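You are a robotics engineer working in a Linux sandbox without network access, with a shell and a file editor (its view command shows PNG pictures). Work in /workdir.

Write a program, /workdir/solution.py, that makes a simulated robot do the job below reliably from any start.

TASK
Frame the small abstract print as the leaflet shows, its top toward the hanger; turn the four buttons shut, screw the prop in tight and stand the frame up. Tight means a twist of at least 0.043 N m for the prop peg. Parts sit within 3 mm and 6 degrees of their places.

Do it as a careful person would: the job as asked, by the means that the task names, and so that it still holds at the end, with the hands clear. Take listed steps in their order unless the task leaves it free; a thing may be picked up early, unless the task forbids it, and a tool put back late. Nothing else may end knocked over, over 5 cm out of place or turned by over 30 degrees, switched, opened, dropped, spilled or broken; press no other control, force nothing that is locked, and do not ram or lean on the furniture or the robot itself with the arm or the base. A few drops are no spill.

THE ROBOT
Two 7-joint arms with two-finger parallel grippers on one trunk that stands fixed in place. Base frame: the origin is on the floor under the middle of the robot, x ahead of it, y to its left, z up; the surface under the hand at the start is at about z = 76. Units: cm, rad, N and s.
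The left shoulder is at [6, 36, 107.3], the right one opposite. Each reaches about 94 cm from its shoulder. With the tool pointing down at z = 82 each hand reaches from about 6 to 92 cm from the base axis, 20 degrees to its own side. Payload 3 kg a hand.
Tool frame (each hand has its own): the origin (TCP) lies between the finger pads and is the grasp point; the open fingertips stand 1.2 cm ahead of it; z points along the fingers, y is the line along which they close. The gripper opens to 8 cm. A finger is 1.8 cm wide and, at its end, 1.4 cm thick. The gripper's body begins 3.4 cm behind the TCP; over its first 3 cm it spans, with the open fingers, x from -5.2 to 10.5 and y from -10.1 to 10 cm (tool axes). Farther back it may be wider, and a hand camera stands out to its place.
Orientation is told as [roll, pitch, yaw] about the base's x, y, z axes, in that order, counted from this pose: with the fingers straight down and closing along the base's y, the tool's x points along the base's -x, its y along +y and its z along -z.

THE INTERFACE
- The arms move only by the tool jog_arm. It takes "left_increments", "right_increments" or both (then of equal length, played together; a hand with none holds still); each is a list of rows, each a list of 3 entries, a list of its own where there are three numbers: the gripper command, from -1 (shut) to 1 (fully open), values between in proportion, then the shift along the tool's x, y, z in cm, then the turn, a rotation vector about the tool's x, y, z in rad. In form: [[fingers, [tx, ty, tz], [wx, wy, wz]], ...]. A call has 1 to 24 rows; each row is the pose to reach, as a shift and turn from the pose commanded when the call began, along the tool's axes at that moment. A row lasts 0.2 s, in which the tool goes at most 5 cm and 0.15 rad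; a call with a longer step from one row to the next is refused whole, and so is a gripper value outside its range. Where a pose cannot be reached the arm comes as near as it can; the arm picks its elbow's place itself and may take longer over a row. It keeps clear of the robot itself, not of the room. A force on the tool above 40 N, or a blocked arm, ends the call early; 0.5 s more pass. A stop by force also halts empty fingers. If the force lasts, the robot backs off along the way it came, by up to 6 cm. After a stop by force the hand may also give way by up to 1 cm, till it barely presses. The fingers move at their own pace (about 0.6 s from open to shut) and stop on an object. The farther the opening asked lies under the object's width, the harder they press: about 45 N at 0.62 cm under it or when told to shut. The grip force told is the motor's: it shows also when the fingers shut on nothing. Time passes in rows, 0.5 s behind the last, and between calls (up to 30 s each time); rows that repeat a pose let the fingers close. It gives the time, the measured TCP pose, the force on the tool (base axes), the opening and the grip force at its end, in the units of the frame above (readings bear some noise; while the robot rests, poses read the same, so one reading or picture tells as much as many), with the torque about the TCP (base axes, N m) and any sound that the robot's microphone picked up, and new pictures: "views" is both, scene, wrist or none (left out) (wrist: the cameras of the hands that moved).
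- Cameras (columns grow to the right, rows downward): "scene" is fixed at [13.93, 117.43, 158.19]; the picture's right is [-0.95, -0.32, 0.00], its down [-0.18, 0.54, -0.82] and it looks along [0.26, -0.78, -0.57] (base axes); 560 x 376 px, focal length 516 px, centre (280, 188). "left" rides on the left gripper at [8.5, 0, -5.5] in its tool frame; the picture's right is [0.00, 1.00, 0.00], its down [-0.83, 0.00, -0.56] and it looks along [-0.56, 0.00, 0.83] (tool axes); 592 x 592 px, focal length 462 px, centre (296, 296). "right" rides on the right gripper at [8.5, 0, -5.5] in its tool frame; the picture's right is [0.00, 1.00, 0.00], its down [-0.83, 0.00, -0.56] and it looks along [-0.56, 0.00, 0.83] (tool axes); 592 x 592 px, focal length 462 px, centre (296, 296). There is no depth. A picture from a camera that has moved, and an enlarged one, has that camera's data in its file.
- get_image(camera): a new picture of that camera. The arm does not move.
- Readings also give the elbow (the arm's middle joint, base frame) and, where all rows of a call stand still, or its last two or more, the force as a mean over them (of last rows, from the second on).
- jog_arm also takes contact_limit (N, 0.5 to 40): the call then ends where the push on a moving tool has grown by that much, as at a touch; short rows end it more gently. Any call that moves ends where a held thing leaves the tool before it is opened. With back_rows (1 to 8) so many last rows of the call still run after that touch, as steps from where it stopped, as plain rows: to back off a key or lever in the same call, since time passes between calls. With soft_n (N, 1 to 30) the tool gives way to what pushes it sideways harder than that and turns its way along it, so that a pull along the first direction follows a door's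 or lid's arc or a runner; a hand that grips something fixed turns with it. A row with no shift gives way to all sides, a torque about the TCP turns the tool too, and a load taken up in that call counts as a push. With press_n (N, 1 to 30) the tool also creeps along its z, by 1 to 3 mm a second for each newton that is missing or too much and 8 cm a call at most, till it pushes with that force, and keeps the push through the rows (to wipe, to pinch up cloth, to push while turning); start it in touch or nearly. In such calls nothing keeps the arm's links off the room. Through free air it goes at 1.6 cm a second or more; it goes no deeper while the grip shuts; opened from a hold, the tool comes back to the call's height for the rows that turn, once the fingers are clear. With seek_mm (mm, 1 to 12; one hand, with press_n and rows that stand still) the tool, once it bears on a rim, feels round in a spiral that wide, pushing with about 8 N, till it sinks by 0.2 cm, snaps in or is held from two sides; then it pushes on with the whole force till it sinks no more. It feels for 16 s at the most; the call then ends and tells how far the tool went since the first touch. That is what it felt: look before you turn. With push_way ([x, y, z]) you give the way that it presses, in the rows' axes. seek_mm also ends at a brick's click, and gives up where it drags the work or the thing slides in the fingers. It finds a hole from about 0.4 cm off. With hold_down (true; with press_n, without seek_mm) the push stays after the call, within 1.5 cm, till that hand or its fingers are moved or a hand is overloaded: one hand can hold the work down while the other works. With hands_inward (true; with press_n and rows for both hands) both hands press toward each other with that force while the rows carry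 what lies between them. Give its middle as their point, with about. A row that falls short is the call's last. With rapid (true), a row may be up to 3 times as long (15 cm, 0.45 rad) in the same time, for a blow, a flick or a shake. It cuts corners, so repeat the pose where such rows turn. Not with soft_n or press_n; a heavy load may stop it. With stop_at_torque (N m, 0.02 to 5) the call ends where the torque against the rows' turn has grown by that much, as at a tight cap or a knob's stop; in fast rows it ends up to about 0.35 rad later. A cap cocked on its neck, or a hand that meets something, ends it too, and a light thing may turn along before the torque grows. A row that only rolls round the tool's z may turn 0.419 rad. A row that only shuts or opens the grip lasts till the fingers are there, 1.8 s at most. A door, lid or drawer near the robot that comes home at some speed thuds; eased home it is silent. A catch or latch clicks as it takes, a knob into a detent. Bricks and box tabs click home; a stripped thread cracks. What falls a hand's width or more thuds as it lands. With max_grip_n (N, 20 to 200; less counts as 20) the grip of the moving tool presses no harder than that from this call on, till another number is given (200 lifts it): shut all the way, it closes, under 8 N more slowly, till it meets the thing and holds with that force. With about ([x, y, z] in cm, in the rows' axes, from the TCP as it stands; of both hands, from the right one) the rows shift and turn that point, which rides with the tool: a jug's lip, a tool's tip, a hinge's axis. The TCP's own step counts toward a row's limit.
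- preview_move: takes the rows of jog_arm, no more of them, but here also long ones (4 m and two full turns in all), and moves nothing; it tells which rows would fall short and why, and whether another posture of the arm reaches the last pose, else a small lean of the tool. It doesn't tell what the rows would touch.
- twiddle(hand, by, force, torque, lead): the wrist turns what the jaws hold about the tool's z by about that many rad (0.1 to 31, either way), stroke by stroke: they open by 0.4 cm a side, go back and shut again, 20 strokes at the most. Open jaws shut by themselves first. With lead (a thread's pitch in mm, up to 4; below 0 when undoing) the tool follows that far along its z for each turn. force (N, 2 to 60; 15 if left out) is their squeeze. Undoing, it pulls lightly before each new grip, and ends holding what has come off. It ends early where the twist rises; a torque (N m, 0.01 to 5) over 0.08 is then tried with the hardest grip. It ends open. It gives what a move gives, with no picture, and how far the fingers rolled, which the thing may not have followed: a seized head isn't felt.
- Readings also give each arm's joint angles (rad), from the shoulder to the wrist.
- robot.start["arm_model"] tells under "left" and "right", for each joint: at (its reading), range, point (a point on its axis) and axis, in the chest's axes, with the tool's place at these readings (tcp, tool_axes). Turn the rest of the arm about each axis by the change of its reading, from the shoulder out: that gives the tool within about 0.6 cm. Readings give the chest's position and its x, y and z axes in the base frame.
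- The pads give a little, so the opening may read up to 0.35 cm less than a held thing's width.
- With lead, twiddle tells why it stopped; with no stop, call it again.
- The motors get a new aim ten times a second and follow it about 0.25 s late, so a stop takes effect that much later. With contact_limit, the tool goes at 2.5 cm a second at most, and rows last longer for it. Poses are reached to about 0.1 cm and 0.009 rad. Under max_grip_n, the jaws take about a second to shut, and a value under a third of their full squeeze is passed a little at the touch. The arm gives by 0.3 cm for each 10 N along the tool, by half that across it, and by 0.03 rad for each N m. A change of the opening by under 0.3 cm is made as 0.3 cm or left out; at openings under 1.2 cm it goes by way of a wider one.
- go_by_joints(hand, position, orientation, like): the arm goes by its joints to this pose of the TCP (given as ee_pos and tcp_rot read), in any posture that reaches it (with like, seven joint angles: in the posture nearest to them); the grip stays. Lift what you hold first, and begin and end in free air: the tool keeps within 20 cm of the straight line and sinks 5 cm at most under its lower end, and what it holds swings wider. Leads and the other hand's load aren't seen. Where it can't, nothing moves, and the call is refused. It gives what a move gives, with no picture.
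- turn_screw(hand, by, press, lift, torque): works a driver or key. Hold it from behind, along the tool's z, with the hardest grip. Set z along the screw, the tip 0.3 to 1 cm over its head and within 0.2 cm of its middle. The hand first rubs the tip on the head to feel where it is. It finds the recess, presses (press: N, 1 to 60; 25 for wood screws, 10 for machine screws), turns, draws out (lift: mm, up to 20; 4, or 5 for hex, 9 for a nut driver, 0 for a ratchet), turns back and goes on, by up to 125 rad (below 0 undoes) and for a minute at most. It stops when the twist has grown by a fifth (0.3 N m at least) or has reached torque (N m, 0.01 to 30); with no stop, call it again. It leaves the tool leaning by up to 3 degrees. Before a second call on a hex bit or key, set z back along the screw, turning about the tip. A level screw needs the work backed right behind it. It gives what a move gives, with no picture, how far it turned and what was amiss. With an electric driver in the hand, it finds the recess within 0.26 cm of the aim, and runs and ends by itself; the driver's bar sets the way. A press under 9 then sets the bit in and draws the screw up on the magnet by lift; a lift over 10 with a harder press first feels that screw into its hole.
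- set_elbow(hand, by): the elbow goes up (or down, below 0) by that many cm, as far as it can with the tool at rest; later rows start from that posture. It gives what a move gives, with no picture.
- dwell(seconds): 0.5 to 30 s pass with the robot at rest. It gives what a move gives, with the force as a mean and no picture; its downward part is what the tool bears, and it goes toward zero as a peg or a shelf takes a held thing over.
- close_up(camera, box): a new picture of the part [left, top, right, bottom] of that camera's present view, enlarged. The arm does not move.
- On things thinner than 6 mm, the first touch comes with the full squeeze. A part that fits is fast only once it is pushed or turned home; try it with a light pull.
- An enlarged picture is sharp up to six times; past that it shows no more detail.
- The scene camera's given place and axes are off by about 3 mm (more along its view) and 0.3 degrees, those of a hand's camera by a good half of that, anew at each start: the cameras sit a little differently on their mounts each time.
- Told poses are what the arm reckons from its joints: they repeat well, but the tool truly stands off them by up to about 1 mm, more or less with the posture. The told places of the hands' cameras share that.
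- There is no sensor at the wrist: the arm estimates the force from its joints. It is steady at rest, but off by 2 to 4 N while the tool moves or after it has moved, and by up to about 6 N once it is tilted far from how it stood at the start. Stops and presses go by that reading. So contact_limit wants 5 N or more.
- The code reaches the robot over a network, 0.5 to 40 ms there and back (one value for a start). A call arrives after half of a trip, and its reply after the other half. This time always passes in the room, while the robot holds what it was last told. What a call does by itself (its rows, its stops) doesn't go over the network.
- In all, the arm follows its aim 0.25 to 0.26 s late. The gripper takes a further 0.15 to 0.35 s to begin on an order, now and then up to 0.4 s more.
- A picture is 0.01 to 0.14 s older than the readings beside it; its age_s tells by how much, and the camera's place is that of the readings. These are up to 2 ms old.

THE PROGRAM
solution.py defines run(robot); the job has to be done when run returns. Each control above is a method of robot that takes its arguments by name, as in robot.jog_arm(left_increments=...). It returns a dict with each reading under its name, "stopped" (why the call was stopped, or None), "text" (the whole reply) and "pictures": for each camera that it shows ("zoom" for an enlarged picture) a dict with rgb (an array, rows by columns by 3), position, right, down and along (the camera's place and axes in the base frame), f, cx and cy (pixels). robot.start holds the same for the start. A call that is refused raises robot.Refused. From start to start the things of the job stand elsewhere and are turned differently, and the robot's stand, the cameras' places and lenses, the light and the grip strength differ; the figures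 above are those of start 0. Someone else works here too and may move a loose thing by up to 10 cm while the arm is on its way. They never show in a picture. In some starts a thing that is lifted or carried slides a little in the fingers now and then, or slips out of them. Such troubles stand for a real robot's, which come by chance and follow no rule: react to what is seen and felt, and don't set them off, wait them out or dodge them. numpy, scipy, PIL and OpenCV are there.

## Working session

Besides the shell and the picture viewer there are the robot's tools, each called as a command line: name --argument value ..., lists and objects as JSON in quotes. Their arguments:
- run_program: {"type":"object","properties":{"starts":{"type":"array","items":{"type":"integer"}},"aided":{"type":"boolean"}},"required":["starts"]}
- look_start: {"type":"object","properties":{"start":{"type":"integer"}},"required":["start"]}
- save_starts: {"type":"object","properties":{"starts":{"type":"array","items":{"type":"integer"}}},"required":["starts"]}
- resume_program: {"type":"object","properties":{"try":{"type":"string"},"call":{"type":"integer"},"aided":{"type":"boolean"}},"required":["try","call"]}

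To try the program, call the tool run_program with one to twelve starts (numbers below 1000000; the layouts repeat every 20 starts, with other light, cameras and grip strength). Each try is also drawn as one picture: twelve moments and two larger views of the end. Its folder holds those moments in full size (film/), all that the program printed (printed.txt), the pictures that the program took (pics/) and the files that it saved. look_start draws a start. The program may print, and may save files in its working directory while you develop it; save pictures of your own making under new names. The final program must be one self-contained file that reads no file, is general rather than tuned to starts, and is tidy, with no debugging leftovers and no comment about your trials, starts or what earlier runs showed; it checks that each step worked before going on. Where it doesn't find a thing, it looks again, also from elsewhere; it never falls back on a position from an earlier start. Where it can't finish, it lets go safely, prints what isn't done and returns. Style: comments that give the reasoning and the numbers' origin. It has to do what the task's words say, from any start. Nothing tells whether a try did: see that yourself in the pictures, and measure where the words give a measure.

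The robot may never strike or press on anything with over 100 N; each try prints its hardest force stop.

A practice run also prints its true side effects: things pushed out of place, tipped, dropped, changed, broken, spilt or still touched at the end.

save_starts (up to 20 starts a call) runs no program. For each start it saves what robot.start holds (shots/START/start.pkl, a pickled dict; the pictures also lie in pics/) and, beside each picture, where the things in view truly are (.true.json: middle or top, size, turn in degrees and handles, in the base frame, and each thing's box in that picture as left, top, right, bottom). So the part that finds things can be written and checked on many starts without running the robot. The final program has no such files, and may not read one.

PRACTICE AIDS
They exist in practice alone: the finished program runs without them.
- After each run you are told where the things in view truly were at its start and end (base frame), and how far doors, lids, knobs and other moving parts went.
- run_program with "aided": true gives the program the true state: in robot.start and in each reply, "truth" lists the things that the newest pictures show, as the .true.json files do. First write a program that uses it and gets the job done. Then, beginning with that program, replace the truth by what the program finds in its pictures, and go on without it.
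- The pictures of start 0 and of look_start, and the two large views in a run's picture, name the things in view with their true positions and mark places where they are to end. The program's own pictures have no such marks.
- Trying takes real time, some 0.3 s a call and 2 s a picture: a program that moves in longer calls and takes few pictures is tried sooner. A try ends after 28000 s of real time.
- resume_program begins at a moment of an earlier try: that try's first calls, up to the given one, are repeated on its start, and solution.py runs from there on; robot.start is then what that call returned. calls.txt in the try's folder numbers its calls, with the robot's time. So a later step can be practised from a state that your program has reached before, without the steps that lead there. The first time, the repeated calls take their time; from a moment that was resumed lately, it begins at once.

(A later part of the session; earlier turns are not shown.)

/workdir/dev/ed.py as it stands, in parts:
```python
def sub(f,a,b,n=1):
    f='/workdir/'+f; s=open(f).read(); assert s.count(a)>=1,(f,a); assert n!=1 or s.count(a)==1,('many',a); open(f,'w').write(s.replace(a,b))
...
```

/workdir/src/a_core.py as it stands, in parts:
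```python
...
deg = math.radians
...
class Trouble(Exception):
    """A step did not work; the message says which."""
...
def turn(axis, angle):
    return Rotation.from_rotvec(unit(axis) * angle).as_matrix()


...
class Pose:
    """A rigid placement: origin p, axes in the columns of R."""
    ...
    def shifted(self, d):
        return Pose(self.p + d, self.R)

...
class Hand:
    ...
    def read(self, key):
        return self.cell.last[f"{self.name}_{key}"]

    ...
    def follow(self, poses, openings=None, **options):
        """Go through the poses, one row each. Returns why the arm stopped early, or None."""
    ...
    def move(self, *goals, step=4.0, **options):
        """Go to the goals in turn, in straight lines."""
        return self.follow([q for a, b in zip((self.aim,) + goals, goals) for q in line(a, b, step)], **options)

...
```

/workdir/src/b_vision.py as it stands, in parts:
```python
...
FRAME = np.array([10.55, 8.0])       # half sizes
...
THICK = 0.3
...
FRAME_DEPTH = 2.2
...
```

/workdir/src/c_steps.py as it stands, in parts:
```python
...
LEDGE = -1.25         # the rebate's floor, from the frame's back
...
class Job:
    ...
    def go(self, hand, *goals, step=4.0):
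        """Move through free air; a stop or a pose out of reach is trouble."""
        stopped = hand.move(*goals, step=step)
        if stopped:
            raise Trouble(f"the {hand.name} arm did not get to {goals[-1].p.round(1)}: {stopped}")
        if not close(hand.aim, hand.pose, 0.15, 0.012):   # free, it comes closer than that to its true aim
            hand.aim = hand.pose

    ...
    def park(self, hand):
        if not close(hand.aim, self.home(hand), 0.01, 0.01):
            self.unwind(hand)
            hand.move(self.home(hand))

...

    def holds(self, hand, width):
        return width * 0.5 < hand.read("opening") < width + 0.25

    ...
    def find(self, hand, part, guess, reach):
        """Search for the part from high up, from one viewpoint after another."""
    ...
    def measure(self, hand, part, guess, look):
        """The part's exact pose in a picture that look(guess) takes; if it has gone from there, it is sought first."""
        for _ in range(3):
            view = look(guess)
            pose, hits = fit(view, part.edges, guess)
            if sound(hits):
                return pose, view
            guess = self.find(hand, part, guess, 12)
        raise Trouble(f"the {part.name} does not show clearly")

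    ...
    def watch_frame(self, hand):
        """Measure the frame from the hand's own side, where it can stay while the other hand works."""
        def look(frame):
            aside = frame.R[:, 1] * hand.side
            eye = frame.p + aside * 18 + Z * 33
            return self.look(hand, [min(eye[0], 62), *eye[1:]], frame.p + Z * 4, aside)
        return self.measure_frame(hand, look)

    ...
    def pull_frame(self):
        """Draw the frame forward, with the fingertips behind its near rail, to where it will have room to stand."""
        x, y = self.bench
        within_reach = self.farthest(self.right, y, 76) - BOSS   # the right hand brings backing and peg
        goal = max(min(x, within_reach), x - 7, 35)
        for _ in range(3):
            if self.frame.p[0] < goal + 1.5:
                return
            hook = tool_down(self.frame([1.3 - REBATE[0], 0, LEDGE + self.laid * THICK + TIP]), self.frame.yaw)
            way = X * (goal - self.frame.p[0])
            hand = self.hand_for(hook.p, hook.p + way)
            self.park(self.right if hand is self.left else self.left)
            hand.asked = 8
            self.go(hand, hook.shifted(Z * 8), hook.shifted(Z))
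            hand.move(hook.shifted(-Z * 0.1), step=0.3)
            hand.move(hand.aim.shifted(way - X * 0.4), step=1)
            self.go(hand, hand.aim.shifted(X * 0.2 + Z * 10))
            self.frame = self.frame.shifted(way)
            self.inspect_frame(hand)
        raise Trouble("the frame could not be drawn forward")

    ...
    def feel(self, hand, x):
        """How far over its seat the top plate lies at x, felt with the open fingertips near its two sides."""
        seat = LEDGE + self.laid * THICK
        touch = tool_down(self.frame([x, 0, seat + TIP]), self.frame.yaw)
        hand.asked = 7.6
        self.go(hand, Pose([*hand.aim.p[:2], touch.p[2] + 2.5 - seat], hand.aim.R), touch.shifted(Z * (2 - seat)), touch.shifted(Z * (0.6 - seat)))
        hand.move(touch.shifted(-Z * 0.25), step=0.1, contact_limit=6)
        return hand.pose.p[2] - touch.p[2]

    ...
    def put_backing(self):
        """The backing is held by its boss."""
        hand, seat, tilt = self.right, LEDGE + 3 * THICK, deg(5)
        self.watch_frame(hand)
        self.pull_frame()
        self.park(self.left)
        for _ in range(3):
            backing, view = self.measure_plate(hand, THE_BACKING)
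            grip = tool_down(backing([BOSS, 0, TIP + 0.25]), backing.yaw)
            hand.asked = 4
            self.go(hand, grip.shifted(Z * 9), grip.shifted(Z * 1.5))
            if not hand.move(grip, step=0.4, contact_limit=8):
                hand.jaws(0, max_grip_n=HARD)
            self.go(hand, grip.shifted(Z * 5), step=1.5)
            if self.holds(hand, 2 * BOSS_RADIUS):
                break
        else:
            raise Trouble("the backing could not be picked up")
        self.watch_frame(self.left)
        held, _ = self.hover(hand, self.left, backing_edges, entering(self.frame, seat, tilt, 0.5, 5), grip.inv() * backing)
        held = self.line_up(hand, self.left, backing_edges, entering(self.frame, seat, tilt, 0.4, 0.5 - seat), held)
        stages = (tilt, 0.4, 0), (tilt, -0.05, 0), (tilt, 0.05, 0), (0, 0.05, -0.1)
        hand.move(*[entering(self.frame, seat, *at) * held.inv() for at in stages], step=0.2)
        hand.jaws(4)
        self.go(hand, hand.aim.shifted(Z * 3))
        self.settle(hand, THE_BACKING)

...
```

```bash
cd /workdir && sed -n '421,$p' src/c_steps.py; cat dev/b.sh dev/dbg.py dev/sm.sh dev/ed.py
```

```text
                hand.jaws(0, max_grip_n=HARD)
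            self.go(hand, grip.shifted(Z * 5), step=1.5)
            if self.holds(hand, 2 * BOSS_RADIUS):
                break
        else:
            raise Trouble("the backing could not be picked up")
        self.watch_frame(self.left)
        held, _ = self.hover(hand, self.left, backing_edges, entering(self.frame, seat, tilt, 0.5, 5), grip.inv() * backing)
        held = self.line_up(hand, self.left, backing_edges, entering(self.frame, seat, tilt, 0.4, 0.5 - seat), held)
        stages = (tilt, 0.4, 0), (tilt, -0.05, 0), (tilt, 0.05, 0), (0, 0.05, -0.1)
        hand.move(*[entering(self.frame, seat, *at) * held.inv() for at in stages], step=0.2)
        hand.jaws(4)
        self.go(hand, hand.aim.shifted(Z * 3))
        self.settle(hand, THE_BACKING)

    # ------------------------------------------------------------ buttons, peg, standing up
    def turn_buttons(self):
        buttons = [np.array([5.25 * end, 7.2 * side, 0]) for side in (-1, 1) for end in (1, -1)]
        hand = self.hand_for(*self.frame(buttons))
        self.park(self.right)
        self.park(self.left)
        self.inspect_frame(hand)
        for button in buttons:
            angle = 0.0
            for _ in range(3):
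                yaw = self.turn_button(hand, button, angle)
                self.inspect_frame(hand)
                angle = angle if yaw is None else wrap(yaw - self.frame.yaw)
                if angle > deg(84):
                    break
            else:
                raise Trouble("a button could not be turned shut")
        self.park(hand)

    def turn_button(self, hand, button, angle):
        """Turn the button by its tab from angle to square across the rail. Returns the tab's heading, if it was held."""
        pivot, yaw = self.frame(button), self.frame.yaw + angle
        back = -math.pi if hand is self.left else 0    # the left wrist has little room anticlockwise
        grip = tool_down(pivot - turn(Z, yaw) @ X * 1.3 * np.sign(button[1]) + Z * (0.55 + TIP), yaw + back)
        between = tool_down(grip.p + Z * 12, yaw + back / 2)
        hand.asked = 2.0
        self.go(hand, between, grip.shifted(Z * 4), grip.shifted(Z * 1.2))
        if not hand.move(grip, step=0.4, contact_limit=10):
            hand.jaws(0, max_grip_n=HARD)
        heading = None
        if self.holds(hand, 0.3):
            # The button is stiff enough to swing the frame, so the frame is pressed on the table through it.
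            # It still gives by about 2 degrees.
            hand.follow([grip] * 4 + [grip.turned(Z, a, pivot) for a in np.linspace(0, deg(92) - angle, 14)], press_n=12)
            hand.aim = hand.pose
            heading = Pose(pivot, hand.pose.R @ DOWN).yaw - back
        hand.follow([hand.aim.shifted(Z * 0.2)] * 2, [hand.asked, 2.0])
        self.go(hand, hand.aim.shifted(Z * 4), between)
        return heading

    def pick_peg(self, hand):
        """Take the peg by its top. The jaws centre it one way, so the camera looks along the other."""
        foot = np.array([*self.places[THE_BACKING.name]([12.8, 8, 0])[:2], TABLE + 0.6])
        hand.asked = 8
        for reach, way in ((3, 1), (12, 2), (3, 1), (12, 2.5), (3, 1)):
            peg, share = find_peg(self.look(hand, foot + [0, -11 * way, PEG_LENGTH + 14 * way], foot + Z * 5, Y), foot, reach)
            if share < 0.8:
                continue
            foot[:2] = peg.p[:2]
            if way > 1:
                continue
            grip = Pose(peg(Z * (PEG_LENGTH - 1)), turn(Y, math.asin(peg.R[0, 2])) @ DOWN)
            up = -grip.R[:, 2]
            hand.asked = 4
            self.go(hand, grip.shifted(up * 6), grip.shifted(up * 2.5))
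            if not hand.move(grip, step=0.5, contact_limit=8):
                hand.jaws(0, max_grip_n=HARD)
            self.go(hand, grip.shifted(up), step=0.3)
            self.go(hand, grip.shifted(up * 7), step=1)
            if self.holds(hand, 2 * PEG_RADIUS):
                return Pose(Z * (PEG_LENGTH - 1), DOWN)
            hand.asked = 8
        raise Trouble("the peg could not be picked up")

    def peg_miss(self, held):
        """The way from the peg's tip to the hole. Each camera sees both, and gives the part of it across its view."""
        boss, rows, sizes = Pose(self.frame([BOSS, 0, LEDGE + 4 * THICK + BOSS_HEIGHT])), [], []
        for hand in (self.left, self.right):
            view = self.picture(hand)
            hole, rim = fit(view, boss_edges, boss, 0.6, 0, FLAT * [1, 1, 1, 1, 1, 1e-5])
            peg, shank = fit(view, shank_edges, self.right.pose * held, 0.6, 0, np.array([0.2, 0.2, 1e-3, 0.03, 0.03, 1e-5]))
            if rim.mean() < 0.5 or shank.mean() < 0.5:
                raise Trouble("the peg and the boss do not show clearly")
            rows.append(unit(np.cross(Z, view.camera.p - hole.p))[:2])
            sizes.append(rows[-1] @ (hole.p - peg.p)[:2])
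        return np.r_[np.linalg.solve(rows, sizes), 0]

    def screw_in_peg(self):
        hand = self.right
        held = self.pick_peg(hand)
        self.watch_frame(self.left)
        over = Pose(self.frame([BOSS, 0, BOSS_HEIGHT + 1.2])) * held.inv()
        self.go(hand, Pose([*over.p[:2], hand.aim.p[2]], over.R))
        for _ in range(6):
            self.go(hand, over.shifted(Z * 1.5), over, over, step=1)
            miss = self.peg_miss(held)
            if np.linalg.norm(miss) < 0.06:
                self.go(hand, over.shifted(-Z * 1.0), step=0.3)
                hand.follow([hand.aim] * 8, press_n=7)
                hand.aim = hand.pose
                miss = self.peg_miss(held)
                if np.linalg.norm(miss) < 0.12:
                    break
            over = over.shifted(miss * 0.8)
        else:
            raise Trouble("the peg did not find its hole")
        # The thread has a pitch of 1 mm and about four turns. 0.065 N m is half as much again as is asked.
        rolled = []
        for _ in range(5):
            reply = self.cell.call("twiddle", hand=hand.name, by=16, force=20, torque=0.065, lead=1.0)
            hand.aim, hand.asked = hand.pose, hand.read("opening")
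            rolled.append(reply["fingers rolled"])
            if reply["stopped"] and rolled[-1] < 0.5:
                break
        else:
            raise Trouble("the peg did not come tight")
        hand.jaws(4)
        self.go(hand, hand.aim.shifted(Z * 8), step=2)
        self.park(hand)

    def stand_up(self):
        """The left hand tips the frame up by its peg till the right one can take a rail by its faces and stand it."""
        left, right = self.left, self.right
        self.watch_frame(left)
        self.park(left)
        foot = level(*self.frame([FRAME[0], 0, 0])[:2], TABLE, self.frame.yaw)
        # The hand leans back at first, the more the farther off it works, as it will lean forward in the end.
        lean = np.interp(foot.p[0], [45, 65], [deg(22), deg(45)])
        on_peg = Pose([BOSS, 0, PEG_TOP - 1.5], turn(Y, -lean) @ DOWN)
        grip = self.frame * on_peg
        left.asked = 4
        self.go(left, grip.shifted(-grip.R[:, 2] * 4 + Z * 8), grip.shifted(-grip.R[:, 2] * 4))
        if not left.move(grip, step=0.5, contact_limit=8):
            left.jaws(0, max_grip_n=HARD)
        if not self.holds(left, 2 * PEG_RADIUS):
            raise Trouble("the peg was not there to take hold of")
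        left.follow([raised(foot, a) * on_peg for a in np.linspace(0, HANDOVER, 21)[1:]])
        on_rail = Pose([2 - FRAME[0], 0.6 - FRAME[1], -FRAME_DEPTH / 2], turn(Z, -deg(20)) @ np.array([-X, Z, Y]).T)
        # The peg turns a little between the pads, so the frame lags behind the hand.
        grip = raised(foot, HANDOVER - deg(5)) * on_rail
        back = -grip.R[:, 2]
        right.asked = 8
        self.go(right, grip.shifted(back * 12 + Z * 8), grip.shifted(back * 8))
        tilts = [left.pose * on_peg.inv() * Pose(on_peg.p, turn(Y, -lag)) * Pose(-on_peg.p) for lag in np.radians(np.arange(-3, 20, 0.5))]
        tilted, share = best_supported(self.picture(right), flank_edges, tilts)
        if share < 0.3:
            raise Trouble("the tilted frame does not show clearly")
        grip = tilted * on_rail
        self.go(right, grip.shifted(back * 3))
        if not right.move(grip, step=0.5, contact_limit=10):
            right.jaws(0, max_grip_n=HARD)
        if not self.holds(right, FRAME_DEPTH):
            raise Trouble("the frame's rail was not there to take hold of")
        left.jaws(4)
        self.go(left, left.aim.shifted(Z * 18))
        self.park(left)
        start = level(*tilted([FRAME[0], 0, -FRAME_DEPTH / 2])[:2], TABLE, foot.yaw)
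        angle = math.acos(tilted.R[2, 2])
        shift = X * min(self.bench[0] + 11 - start.p[0], 0)   # the peg has to end short of the leaflet
        right.follow([raised(start.shifted(shift * s + Z * 0.2), angle + (STANDING - angle) * s) * on_rail for s in np.linspace(0, 1, 21)])
        right.move(right.aim.shifted(-Z * 0.2), step=0.1)
        right.follow([right.aim] * 3, [2.6, 3.2, 8])
        self.go(right, right.aim.shifted(-right.aim.R[:, 2] * 8), step=1.5)
        stands = [raised(start.shifted(shift + X * d), STANDING + deg(1)) for d in np.arange(-1.5, 1.6, 0.15)]
        if best_supported(self.picture(right), flank_edges, stands)[1] < 0.3:
            raise Trouble("the frame does not stand")
        self.go(right, right.aim.shifted(Z * 10 - Y * 5))
        self.park(right)

    def let_go(self):
        """Set down whatever a hand holds, right where it is, and take the hands away."""
        for hand in (self.right, self.left):
            hand.aim = hand.pose
            if hand.asked == 0 and hand.read("opening") > 0.1:
                hand.move(hand.aim.shifted(Z * (TABLE + 2 - hand.aim.p[2])), step=0.25, contact_limit=5)
                hand.jaws(hand.read("opening") + 1.5)
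            hand.move(hand.aim.shifted(Z * max(TABLE + 30 - hand.aim.p[2], 0)), step=2)
            self.park(hand)


def run(robot):
    job = Job(robot)
    steps = [("finding the parts", job.survey), ("laying the frame ready", job.place_frame), ("the pane", job.put_pane),
             ("the window mount", job.put_mount), ("the print", job.put_print), ("the backing", job.put_backing),
             ("the buttons", job.turn_buttons), ("the peg", job.screw_in_peg), ("standing the frame up", job.stand_up)]
    for i, (_, step) in enumerate(steps):
        try:
            step()
        except (Trouble, robot.Refused) as trouble:
            print(f"Stopped: {trouble}. Not done: {', '.join(name for name, _ in steps[i:])}.")
            job.let_go()
            return
    print("The print is framed and the frame stands.")
#!/bin/sh
# usage: b.sh [extra dev file]   (dev build);  b.sh final
cd /workdir
if [ "$1" = final ]; then cat src/*.py > solution.py
elif [ -n "$1" ]; then cat src/*.py dev/dbg.py dev/$1.py > solution.py
else cat src/*.py dev/dbg.py > solution.py; fi
python3 -m py_compile solution.py


# ---- dev only
import pickle, sys, traceback
np.set_printoptions(precision=2,suppress=True,linewidth=200)
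TRUTH={}; LOG=open('log.txt','w',buffering=1); NC=[0]; QMAX={}
def log(*a): print(*a,file=LOG)
SHORT={'small photo frame':'frame','small pane':'pane','window mount':'mount','small abstract print':'print','small backing board':'backing','prop peg':'peg','pane board':'paneB','print board':'printB'}
_call=Cell.call
def _logged(self,name,**k):
    o=_call(self,name,**k); NC[0]+=1
    for t in o.get('truth',None) or []:
        old=TRUTH.get(t['name']); TRUTH[t['name']]=t
        if t['name'] in SHORT and (old is None or np.abs(np.subtract(old['centre'],t['centre'])).max()>0.15 or abs(old['yaw']-t['yaw'])>1):
            log('      T',SHORT[t['name']],t['centre'],t['yaw'],t['tilt'],t['foot_top_z'])
    f=sys._getframe(1); names=[]
    while f and len(names)<3:
        n=f.f_code.co_name
        if n not in('follow','move','go','jaws','_fl','w','look','picture','<lambda>','swing','run','_run'): names.append(n)
        if n=='run': break
        f=f.f_back
    h=k.get('hand') or k.get('camera') or ('left' if 'left_increments' in k else 'right')
    if name in('get_image','close_up'): log(NC[0],'pic',h,'<'.join(names))
    else:
        r=lambda key:o[h+'_'+key]
        log(NC[0],h[0],name[:3],'<'.join(names[:2]),np.array(r('ee_pos')),'F',np.array(r('ft_force')),'w',r('opening'),'q',np.round(r('joint angles'),1).tolist(),o.get('stopped') or '')
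    if name=='twiddle': log('   ',[l for l in o['text'].split('\n') if not l.startswith(('left_','right_','chest','clock','picture'))])
    if o.get('stopped') and not set(names)&{'feel','screw_in_peg'}: print(NC[0],'STOP',names[:2],o['stopped'][:80])
    return o
Cell.call=_logged
_follow=Hand.follow
def _fl(self,poses,*a,**k):
    r=_follow(self,poses,*a,**k)
    if r=='out of reach':
        t=self.cell.last['text']; m=[l for l in t.split('\n') if 'reach' in l or 'short' in l][:1]
        print(NC[0],'SHORT',self.name,poses[-1].p.round(1),self.pose.p.round(1),str(m)[55:200]); log('   SHORT',m)
    return r
Hand.follow=_fl
def spy(owner,name,show):
    f=getattr(owner,name) if owner else globals()[name]
    def w(*a,**k):
        r=f(*a,**k); show(r,*a); return r
    setattr(owner,name,w) if owner else globals().__setitem__(name,w)
def ps(p): return '%s %.2f'%(p.p,math.degrees(p.yaw))
spy(None,'fit',lambda r,v,m,g,*a: log('    fit',m.__name__,ps(r[0]),'d',(g.inv()*r[0]).p,np.degrees(rotvec((g.inv()*r[0]).R)),r[1]))
spy(None,'best_supported',lambda r,*a: (log('    sup',ps(r[0]),r[1]),NOTE.append('tilt %.0f/%.2f'%(math.degrees(math.acos(r[0].R[2,2])),r[1]))))
NOTE=[]
spy(Job,'feel',lambda r,*a: (log('    feel %.2f'%r),NOTE.append('%.2f'%r)))
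spy(Job,'peg_miss',lambda r,*a: (log('    pegmiss',r),NOTE.append('pm%.2f'%np.linalg.norm(r))))
spy(Job,'pinch_up',lambda r,*a: NOTE.append('pinch'+('' if r else ' FAILED')))
def _lu(r,self,hand,w,m,place,held):
    d=(held.inv()*r); NOTE.append('slid(%.2f %.2f %.1f)'%(d.p[0],d.p[1],math.degrees(d.yaw)) if np.abs(d.p[:2]).max()>0.2 or abs(d.yaw)>0.015 else '')
spy(Job,'line_up',_lu)
spy(Job,'turn_button',lambda r,self,*a: NOTE.append('b%.0f'%math.degrees(self.frame.yaw)))
_run=run
def run(robot):
    try: _run(robot)
    except Exception: print(traceback.format_exc()[-900:])
    print(' '.join(NOTE))
#!/bin/sh
# usage: sm.sh run  -> compact log
grep -vE ' pic |fit |sup ' /workdir/runs/$1/log.txt | sed 's/  */ /g' | cut -c1-${2:-150}
def sub(f,a,b,n=1):
    f='/workdir/'+f; s=open(f).read(); assert s.count(a)>=1,(f,a); assert n!=1 or s.count(a)==1,('many',a); open(f,'w').write(s.replace(a,b))
def between(f,a,b,new):
    f='/workdir/'+f; s=open(f).read(); i=s.index(a); j=s.index(b,i+1); open(f,'w').write(s[:i]+new+s[j:])
A,B,C='src/a_core.py','src/b_vision.py','src/c_steps.py'
```

```bash
cd /workdir && cp -r src dev/src_ctx5 && python3 - <<'E'
exec(open('/workdir/dev/ed.py').read())
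sub(C,'''        on_rail = Pose([2 - FRAME[0], 0.6 - FRAME[1], -FRAME_DEPTH / 2], turn(Z, -deg(20)) @ np.array([-X, Z, Y]).T)
''','''        # Far off, the right hand comes from a little behind; near the robot its elbow cannot fold that far.
        slant = np.interp(foot.p[0], [48, 60], [0, deg(20)])
        on_rail = Pose([2 - FRAME[0], 0.6 - FRAME[1], -FRAME_DEPTH / 2], turn(Z, -slant) @ np.array([-X, Z, Y]).T)
''')
sub(C,'''        self.go(right, grip.shifted(back * 12 + Z * 8), grip.shifted(back * 8))
''','''        self.go(right, grip.shifted(back * 10 + Z * 8 + X * max(46 - grip.p[0], 0)), grip.shifted(back * 8))
''')
sub(C,'''        hand, seat, tilt = self.right, LEDGE + 3 * THICK, deg(5)
        self.watch_frame(hand)
''','''        hand, seat, tilt = self.right, LEDGE + 3 * THICK, deg(5)
        self.park(self.left)
        self.watch_frame(hand)
''')
sub(C,'''            guess = self.find(hand, part, guess, 12)
        raise Trouble(f"the {part.name} does not show clearly")''','''            other = self.other(hand)
            if other.asked > 0:
                self.park(other)
            guess = self.find(hand, part, guess, 12)
        raise Trouble(f"the {part.name} does not show clearly")''')
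sub(C,'''    def holds(self, hand, width):''','''    def other(self, hand):
        return self.right if hand is self.left else self.left

    def holds(self, hand, width):''')
sub(C,'self.park(self.right if hand is self.left else self.left)','self.park(self.other(hand))')
sub(C,'''        hand.move(touch.shifted(-Z * 0.25), step=0.1, contact_limit=6)
''','''        hand.follow([touch.shifted(Z * z) for z in np.r_[np.arange(0.5 - seat, 0.2, -0.1), np.arange(0.2, -0.11, -0.05)]], contact_limit=6)
''')
sub(C,'press_n=12)','press_n=18)')
E
dev/b.sh && echo ok
```

```text
ok
```

run_program --starts '[17,4,9,1,3,5]' --aided true

```text
start 17: the program ran to its end; ended at 433 s after 261 calls; force stops 0; side effects: none; picture: runs/036_start17/film.png
truly, at the start (base frame, cm): small photo frame middle [31.9, 1.5, 77.1], turned -87.0 degrees; small pane middle [30.7, 35.1, 78.7], turned -91.0 degrees; window mount middle [30.5, 19.1, 78.7], turned -91.0 degrees; small abstract print middle [31.9, -16.0, 78.7], turned -92.0 degrees; small backing board middle [31.4, -31.9, 79.2], turned 88.0 degrees; prop peg middle [44.3, -24.2, 80.7], turned -92.0 degrees; spray bottle trigger middle [47.4, 43.6, 98.5], turned to -0.0 degrees (shut 0.0, open 20.0); spray bottle middle [48.0, 40.0, 89.5], turned -80.0 degrees; checked cloth middle [54.9, -38.2, 76.6], its own corners [[61.4, -42.8, 76.5], [63.1, -45.6, 76.3], [63.6, -45.0, 76.1], [55.2, -37.1, 77.0]], 26% lying open; dry-wipe marker middle [52.6, 29.6, 76.9], turned -108.0 degrees; marker cap middle [57.5, 28.0, 76.9], turned -108.0 degrees; tumbler middle [63.0, 31.0, 80.6], turned -90.0 degrees; print board middle [34.2, -24.0, 77.6], turned -92.0 degrees; sand abstract print middle [65.6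, -23.3, 76.0], its own corners [[51.4, -11.9, 76.0], [50.2, -32.9, 76.0], [79.8, -34.7, 76.0], [81.1, -13.7, 76.0]], 100% lying open; kitten print middle [65.8, -23.2, 76.1], its own corners [[51.6, -11.9, 76.1], [50.5, -32.9, 76.1], [80.1, -34.4, 76.1], [81.2, -13.5, 76.1]], 100% lying open; rust abstract print middle [66.1, -23.1, 76.1], its own corners [[51.7, -11.9, 76.1], [50.7, -32.9, 76.1], [80.4, -34.2, 76.1], [81.4, -13.2, 76.1]], 100% lying open
truly, at the end (base frame, cm): small photo frame middle [35.3, 0.7, 77.1], turned 89.0 degrees; small backing board middle [35.2, 0.7, 78.5], turned 89.0 degrees; prop peg middle [42.4, 0.6, 83.1], turned -92.0 degrees; spray bottle trigger middle [47.4, 43.6, 98.5], turned to -0.0 degrees (shut 0.0, open 20.0); spray bottle middle [48.0, 40.0, 89.5], turned -80.0 degrees; pane board middle [30.6, 27.1, 77.3], turned -91.0 degrees; print board middle [34.1, -23.9, 77.6], turned -91.0 degrees; dry-wipe marker middle [52.6, 29.6, 76.9], turned -108.0 degrees; checked cloth middle [54.9, -38.2, 76.6], its own corners [[61.4, -42.8, 76.5], [63.1, -45.6, 76.3], [63.6, -45.0, 76.1], [55.2, -37.1, 77.0]], 26% lying open
truly, parts that move: spray bottle trigger turns from 0 (shut) to 20 (open) degrees: -0 at the start, -0 to -0 on the way, -0 at the end; upper left turn button turns from 0 (shut) to 180 (open) degrees: 0 at the start, 0 to 90.9 on the way, 90.9 at the end; lower left turn button turns from 0 (shut) to 180 (open) degrees: 0 at the start, 0 to 91.3 on the way, 91.3 at the end; upper right turn button turns from 0 (shut) to 180 (open) degrees: 0 at the start, 0 to 90.9 on the way, 90.9 at the end; lower right turn button turns from 0 (shut) to 180 (open) degrees: 0 at the start, 0 to 92 on the way, 92 at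 the end; left table drawer slides from 0 (shut) to 340 (open) mm: 0 at the start, 0 to 0 on the way, 0 at the end
Stopped: the peg did not find its hole. Not done: the peg, standing the frame up.
252 STOP ['let_go'] stopped in row 2 (right hand): the force on the tool changed by as much as was a
pinch  0.08 0.07  -0.01 0.01 pinch  0.04 0.03  0.01 -0.00 b-3 b-3 b-2 b-2 pm0.13 pm0.10 pm0.07 pm0.12 pm0.12 pm0.01 pm0.14

start 4: the program ran to its end; ended at 616 s after 273 calls; force stops 0; side effects: none; picture: runs/036_start4/film.png
truly, at the start (base frame, cm): small photo frame middle [38.6, 1.2, 77.1], turned -89.0 degrees; small pane middle [37.7, 37.0, 78.7], turned -89.0 degrees; window mount middle [37.9, 21.0, 78.7], turned -89.0 degrees; small abstract print middle [37.3, -18.6, 78.8], turned -89.0 degrees; small backing board middle [37.7, -34.5, 79.3], turned 92.0 degrees; prop peg middle [50.1, -26.3, 80.8], turned -88.0 degrees; sand abstract print middle [70.6, -23.3, 76.0], its own corners [[56.4, -11.9, 76.0], [55.2, -32.9, 76.0], [84.8, -34.7, 76.0], [86.1, -13.7, 76.0]], 100% lying open; kitten print middle [70.8, -23.2, 76.1], its own corners [[56.6, -11.9, 76.1], [55.5, -32.9, 76.1], [85.1, -34.4, 76.1], [86.2, -13.5, 76.1]], 100% lying open; rust abstract print middle [71.1, -23.1, 76.1], its own corners [[56.7, -11.9, 76.1], [55.7, -32.9, 76.1], [85.4, -34.2, 76.1], [86.4, -13.2, 76.1]], 100% lying open; checked cloth middle [59.8, -38.2, 76.6], its own corners [[66.4, -42.8, 76.5], [68.1, -45.6, 76.3], [68.6, -45.0, 76.1], [60.2, -37.1, 77.0]], 26% lying open; spray bottle trigger middle [52.4, 43.6, 98.5], turned to -0.0 degrees (shut 0.0, open 20.0); framing leaflet middle [75.0, 6.8, 88.4], turned -90.0 degrees; spray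 bottle middle [53.0, 40.0, 89.5], turned -80.0 degrees; upper left turn button middle [43.0, 8.4, 78.6], turned to 0.0 degrees (shut 0.0, open 180.0); marker cap middle [62.5, 28.0, 76.9], turned -108.0 degrees; dry-wipe marker middle [57.6, 29.6, 76.9], turned -108.0 degrees
truly, at the end (base frame, cm): small photo frame middle [51.8, -0.6, 86.3], turned 89.0 degrees; small pane middle [51.8, -0.5, 86.2], turned -91.0 degrees; window mount middle [52.1, -0.5, 86.1], turned -91.0 degrees; small abstract print middle [52.3, -0.5, 86.0], turned -91.0 degrees; small backing board middle [53.2, -0.7, 85.9], turned 89.0 degrees; prop peg middle [54.8, -0.7, 77.7], turned -92.0 degrees; spray bottle trigger middle [52.4, 43.6, 98.5], turned to -0.0 degrees (shut 0.0, open 20.0); spray bottle middle [53.0, 40.0, 89.5], turned -80.0 degrees; pane board middle [37.8, 29.0, 77.3], turned -89.0 degrees; print board middle [40.0, -26.4, 77.7], turned -88.0 degrees; upper left turn button middle [54.9, -6.8, 91.0], turned to 90.7 degrees (shut 0.0, open 180.0); upper right turn button middle [55.1, 5.6, 91.0], turned to 91.5 degrees (shut 0.0, open 180.0)
truly, parts that move: spray bottle trigger turns from 0 (shut) to 20 (open) degrees: -0 at the start, -0 to -0 on the way, -0 at the end; upper left turn button turns from 0 (shut) to 180 (open) degrees: 0 at the start, 0 to 90.7 on the way, 90.7 at the end; upper right turn button turns from 0 (shut) to 180 (open) degrees: 0 at the start, 0 to 92.6 on the way, 91.5 at the end; lower left turn button turns from 0 (shut) to 180 (open) degrees: 0 at the start, 0 to 89.8 on the way, 89.8 at the end; lower right turn button turns from 0 (shut) to 180 (open) degrees: -0 at the start, -0 to 92.4 on the way, 92.3 at the end; left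 table drawer slides from 0 (shut) to 340 (open) mm: 0 at the start, 0 to 0 on the way, 0 at the end
The print is framed and the frame stands.
pinch  0.03 0.03  0.02 0.04 pinch  0.02 0.02  -0.00 -0.01 b-2 b-1 b-0 b-0 pm0.11 pm0.01 pm0.01 tilt 44/0.52 tilt 109/0.82

start 9: the program ran to its end; ended at 321 s after 181 calls; force stops 0; side effects: none; picture: runs/036_start9/film.png
truly, at the start (base frame, cm): small photo frame middle [74.2, 5.7, 77.1], turned 87.0 degrees; small pane middle [66.0, 40.4, 78.7], turned -85.0 degrees; window mount middle [67.4, 24.5, 78.7], turned -85.0 degrees; small abstract print middle [66.4, -13.5, 78.7], turned -87.0 degrees; small backing board middle [67.4, -29.4, 79.2], turned 93.0 degrees; prop peg middle [79.6, -20.9, 80.7], turned -87.0 degrees; print board middle [69.4, -21.3, 77.6], turned -87.0 degrees; upper left turn button middle [69.3, -1.3, 78.6], turned to 0.0 degrees (shut 0.0, open 180.0); pane board middle [66.7, 32.4, 77.3], turned -85.0 degrees; upper right turn button middle [68.0, 13.2, 78.6], turned to 0.0 degrees (shut 0.0, open 180.0); right table drawer middle [74.7, -38.3, 67.1], slid to 0.0 (shut 0.0, open 34.0); checked cloth middle [89.8, -33.2, 76.6], its own corners [[96.4, -37.8, 76.5], [98.1, -40.6, 76.3], [98.6, -40.0, 76.1], [90.2, -32.1, 76.9]], 26% lying open; lower left turn button middle [79.8, -1.8, 78.6], turned to 0.0 degrees (shut 0.0, open 180.0); spray bottle trigger middle [82.4, 48.6, 98.5], turned to -0.0 degrees (shut 0.0, open 20.0)
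truly, at the end (base frame, cm): small photo frame middle [62.1, 5.0, 77.1], turned 90.0 degrees; small abstract print middle [62.0, 4.9, 77.7], turned -90.0 degrees; small backing board middle [62.1, 5.3, 78.8], turned 91.0 degrees; prop peg middle [79.6, -20.9, 80.7], turned -87.0 degrees
truly, parts that move: upper left turn button turns from 0 (shut) to 180 (open) degrees: 0 at the start, 0 to 0 on the way, 0 at the end; upper right turn button turns from 0 (shut) to 180 (open) degrees: 0 at the start, 0 to 0 on the way, 0 at the end; right table drawer slides from 0 (shut) to 340 (open) mm: 0 at the start, 0 to 0 on the way, 0 at the end; lower left turn button turns from 0 (shut) to 180 (open) degrees: 0 at the start, 0 to 0 on the way, 0 at the end; spray bottle trigger turns from 0 (shut) to 20 (open) degrees: -0 at the start, -0 to -0 on the way, -0 at the end; lower right turn button turns from 0 (shut) to 180 (open) degrees: 0 at the start, 0 to 0 on the way, 0 at the end; left table drawer slides from 0 (shut) to 340 (open) mm: 0 at the start, 0 to 0 on the way, 0 at the end
26 SHORT right [ 72.5  14.8 102.9] [ 68.7  12.  104.3]  can: row 8 (row 8: the arm is stretched; short by 0.7 cm and 0.052 rad)']
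Stopped: the plate does not show in the hand. Not done: the backing, the buttons, the peg, standing the frame up.
172 STOP ['let_go'] stopped in row 23 (right hand): the force on the tool changed by as much as was 
pinch  0.07 0.04  0.06 0.08 pinch  0.04 0.03

start 1: the program ran to its end; ended at 610 s after 293 calls; force stops 0; side effects: none; picture: runs/036_start1/film.png
truly, at the start (base frame, cm): small photo frame middle [43.1, 6.0, 77.1], turned 80.0 degrees; small pane middle [36.3, 40.7, 78.7], turned -88.0 degrees; window mount middle [36.9, 24.7, 78.7], turned -88.0 degrees; small abstract print middle [37.0, -13.8, 78.8], turned -89.0 degrees; small backing board middle [37.3, -29.8, 79.3], turned 91.0 degrees; prop peg middle [49.8, -21.6, 80.8], turned -89.0 degrees; spray bottle trigger middle [52.4, 48.6, 98.5], turned to -0.0 degrees (shut 0.0, open 20.0); checked cloth middle [59.8, -33.3, 76.6], its own corners [[66.5, -37.8, 76.5], [68.1, -40.7, 76.3], [68.7, -40.0, 76.1], [60.2, -32.2, 76.9]], 26% lying open; lower left turn button middle [47.8, -2.2, 78.6], turned to 0.0 degrees (shut 0.0, open 180.0); sand abstract print middle [70.6, -18.3, 76.0], its own corners [[56.4, -6.9, 76.0], [55.2, -27.9, 76.0], [84.8, -29.7, 76.0], [86.1, -8.7, 76.0]], 100% lying open; kitten print middle [70.8, -18.2, 76.1], its own corners [[56.6, -6.9, 76.1], [55.5, -27.9, 76.1], [85.1, -29.4, 76.1], [86.2, -8.5, 76.1]], 100% lying open; rust abstract print middle [71.1, -18.1, 76.1], its own corners [[56.7, -6.9, 76.1], [55.7, -27.9, 76.1], [85.4, -29.2, 76.1], [86.4, -8.2, 76.1]], 100% lying open; upper right turn button middle [38.0, 14.2, 78.6], turned to 0.0 degrees (shut 0.0, open 180.0); spray bottle middle [53.0, 45.0, 89.5], turned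 -80.0 degrees; print board middle [39.7, -21.7, 77.6], turned -89.0 degrees; lower right turn button middle [48.3, 12.4, 78.6], turned to 0.0 degrees (shut 0.0, open 180.0)
truly, at the end (base frame, cm): small photo frame middle [51.6, 4.6, 86.3], turned 90.0 degrees; small pane middle [51.6, 4.5, 86.2], turned -90.0 degrees; window mount middle [51.9, 4.5, 86.1], turned -90.0 degrees; small abstract print middle [52.2, 4.5, 86.0], turned -90.0 degrees; small backing board middle [53.0, 4.6, 86.0], turned 90.0 degrees; prop peg middle [54.6, 4.6, 77.7], turned -91.0 degrees; spray bottle trigger middle [52.4, 48.6, 98.5], turned to -0.0 degrees (shut 0.0, open 20.0); spray bottle middle [53.0, 45.0, 89.5], turned -80.0 degrees; pane board middle [36.6, 32.8, 77.3], turned -88.0 degrees; upper right turn button middle [54.8, 10.7, 91.0], turned to 91.6 degrees (shut 0.0, open 180.0); print board middle [39.7, -21.6, 77.7], turned -89.0 degrees
truly, parts that move: spray bottle trigger turns from 0 (shut) to 20 (open) degrees: -0 at the start, -0 to -0 on the way, -0 at the end; lower left turn button turns from 0 (shut) to 180 (open) degrees: 0 at the start, 0 to 90.7 on the way, 90.7 at the end; upper right turn button turns from 0 (shut) to 180 (open) degrees: 0 at the start, 0 to 91.6 on the way, 91.6 at the end; lower right turn button turns from 0 (shut) to 180 (open) degrees: 0 at the start, 0 to 91.9 on the way, 91.9 at the end; upper left turn button turns from 0 (shut) to 180 (open) degrees: 0 at the start, 0 to 91.6 on the way, 91.6 at the end; left table drawer slides from 0 (shut) to 340 (open) mm: 0 at the start, 0 to 0 on the way, 0 at the end
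The print is framed and the frame stands.
pinch  0.04 0.01  0.03 0.03 pinch  0.01 0.02  0.02 0.01 b-2 b-1 b-1 b-1 pm0.20 pm0.05 pm0.14 pm0.17 pm0.06 pm0.05 pm0.05 tilt 47/0.70 tilt 109/0.80

start 3: the program ran to its end; ended at 630 s after 285 calls; force stops 0; side effects: none; picture: runs/036_start3/film.png
truly, at the start (base frame, cm): small photo frame middle [65.6, 4.6, 77.1], turned 91.0 degrees; small pane middle [57.3, 38.8, 78.7], turned -92.0 degrees; window mount middle [56.7, 22.8, 78.7], turned -92.0 degrees; small abstract print middle [57.2, -18.0, 78.7], turned -90.0 degrees; small backing board middle [57.3, -34.0, 79.2], turned 90.0 degrees; prop peg middle [69.9, -26.0, 80.7], turned -90.0 degrees; spray bottle trigger middle [72.4, 48.6, 98.5], turned to -0.0 degrees (shut 0.0, open 20.0); spray bottle middle [73.0, 45.0, 89.5], turned -80.0 degrees; print board middle [59.7, -25.9, 77.6], turned -90.0 degrees; pane board middle [57.0, 30.8, 77.3], turned -92.0 degrees; upper right turn button middle [58.9, 11.6, 78.6], turned to 0.0 degrees (shut 0.0, open 180.0); lower right turn button middle [69.4, 11.9, 78.6], turned to 0.0 degrees (shut 0.0, open 180.0); dry-wipe marker middle [77.6, 34.6, 76.9], turned -108.0 degrees; marker cap middle [82.5, 33.0, 76.9], turned -108.0 degrees; upper left turn button middle [61.2, -2.7, 78.6], turned to 0.0 degrees (shut 0.0, open 180.0); tumbler middle [88.0, 36.0, 80.6], turned -90.0 degrees
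truly, at the end (base frame, cm): small photo frame middle [71.9, 1.0, 86.3], turned 95.0 degrees; small pane middle [71.9, 1.0, 86.2], turned -85.0 degrees; window mount middle [72.2, 1.0, 86.2], turned -85.0 degrees; small abstract print middle [72.5, 1.0, 86.1], turned -85.0 degrees; small backing board middle [73.2, 1.0, 85.9], turned 95.0 degrees; prop peg middle [75.0, 1.2, 77.7], turned -85.0 degrees; spray bottle trigger middle [72.4, 48.6, 98.5], turned to -0.0 degrees (shut 0.0, open 20.0)
truly, parts that move: spray bottle trigger turns from 0 (shut) to 20 (open) degrees: -0 at the start, -0 to -0 on the way, -0 at the end; upper right turn button turns from 0 (shut) to 180 (open) degrees: 0 at the start, 0 to 91.8 on the way, 91.8 at the end; lower right turn button turns from 0 (shut) to 180 (open) degrees: 0 at the start, 0 to 92.6 on the way, 92.6 at the end; upper left turn button turns from 0 (shut) to 180 (open) degrees: 0 at the start, 0 to 90.7 on the way, 90.7 at the end; lower left turn button turns from 0 (shut) to 180 (open) degrees: 0 at the start, 0 to 89.5 on the way, 89.5 at the end; left table drawer slides from 0 (shut) to 340 (open) mm: 0 at the start, 0 to 0 on the way, 0 at the end; right table drawer slides from 0 (shut) to 340 (open) mm: 0 at the start, 0 to 0 on the way, 0 at the end
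The print is framed and the frame stands.
pinch  1.00 0.03 0.02  -0.01 0.03 pinch  0.01 -0.00  0.05 0.03 b2 b4 b5 b5 pm0.15 pm0.03 pm0.04 tilt 47/0.83 tilt 109/0.88

start 5: the program ran to its end; ended at 628 s after 290 calls; force stops 0; side effects: none; picture: runs/036_start5/film.png
truly, at the start (base frame, cm): small photo frame middle [53.0, 20.0, 77.1], turned 90.0 degrees; small pane middle [46.0, 53.1, 78.7], turned -92.0 degrees; window mount middle [45.5, 37.1, 78.7], turned -92.0 degrees; small abstract print middle [46.3, 2.5, 78.7], turned -88.0 degrees; small backing board middle [47.0, -13.5, 79.2], turned 92.0 degrees; prop peg middle [59.3, -5.1, 80.7], turned -87.0 degrees; upper right turn button middle [46.5, 27.2, 78.6], turned to 0.0 degrees (shut 0.0, open 180.0); print board middle [49.1, -5.4, 77.6], turned -88.0 degrees; lower right turn button middle [57.0, 27.2, 78.6], turned to 0.0 degrees (shut 0.0, open 180.0); upper left turn button middle [48.5, 12.8, 78.6], turned to 0.0 degrees (shut 0.0, open 180.0); pane board middle [45.8, 45.1, 77.3], turned -92.0 degrees; lower left turn button middle [59.0, 12.8, 78.6], turned to 0.0 degrees (shut 0.0, open 180.0); checked cloth middle [69.9, -18.2, 76.6], its own corners [[76.4, -22.8, 76.5], [78.1, -25.6, 76.3], [78.7, -25.0, 76.1], [70.2, -17.1, 77.0]], 26% lying open; spray bottle trigger middle [62.4, 63.6, 98.5], turned to -0.0 degrees (shut 0.0, open 20.0); left table drawer middle [54.7, 34.0, 67.1], slid to 0.0 (shut 0.0, open 34.0); spray bottle middle [63.0, 60.0, 89.5], turned -80.0 degrees
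truly, at the end (base frame, cm): small photo frame middle [60.8, 19.1, 86.3], turned 95.0 degrees; small pane middle [60.7, 19.0, 86.2], turned -85.0 degrees; window mount middle [61.0, 19.1, 86.1], turned -85.0 degrees; small abstract print middle [61.3, 19.1, 86.0], turned -85.0 degrees; small backing board middle [62.1, 19.2, 86.0], turned 95.0 degrees; prop peg middle [63.7, 19.3, 77.7], turned -86.0 degrees; upper right turn button middle [63.4, 25.5, 91.0], turned to 91.4 degrees (shut 0.0, open 180.0); pane board middle [45.8, 45.1, 77.3], turned -92.0 degrees; spray bottle trigger middle [62.4, 63.6, 98.5], turned to -0.0 degrees (shut 0.0, open 20.0); lower right turn button middle [60.0, 25.2, 81.1], turned to 91.8 degrees (shut 0.0, open 180.0)
truly, parts that move: upper right turn button turns from 0 (shut) to 180 (open) degrees: 0 at the start, 0 to 91.4 on the way, 91.4 at the end; lower right turn button turns from 0 (shut) to 180 (open) degrees: 0 at the start, 0 to 91.8 on the way, 91.8 at the end; upper left turn button turns from 0 (shut) to 180 (open) degrees: 0 at the start, 0 to 90.6 on the way, 90.6 at the end; lower left turn button turns from 0 (shut) to 180 (open) degrees: 0 at the start, 0 to 89.6 on the way, 89.5 at the end; spray bottle trigger turns from 0 (shut) to 20 (open) degrees: -0 at the start, -0 to -0 on the way, -0 at the end; left table drawer slides from 0 (shut) to 340 (open) mm: 0 at the start, 0 to 0 on the way, 0 at the end; right table drawer slides from 0 (shut) to 340 (open) mm: 0 at the start, 0 to 0 on the way, 0 at the end
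24 SHORT right [ 55.3  20.1 103.9] [ 49.4  20.  110.4]  can: row 4 (row 4: the arm is stretched; short by 1.3 cm and 0.017 rad)']
26 SHORT right [ 51.2  29.1 102.9] [ 50.7  27.  104.6]  can: row 9 (row 9: the arm would meet the other arm; short by 0.5 cm and 0.052 rad)']
The print is framed and the frame stands.
pinch  0.05 0.03  0.05 0.02 pinch  0.69 0.02 0.03  0.05 0.05 b1 b3 b4 b4 pm0.08 pm0.06 pm0.02 pm0.12 tilt 44/0.78 tilt 109/0.82
```

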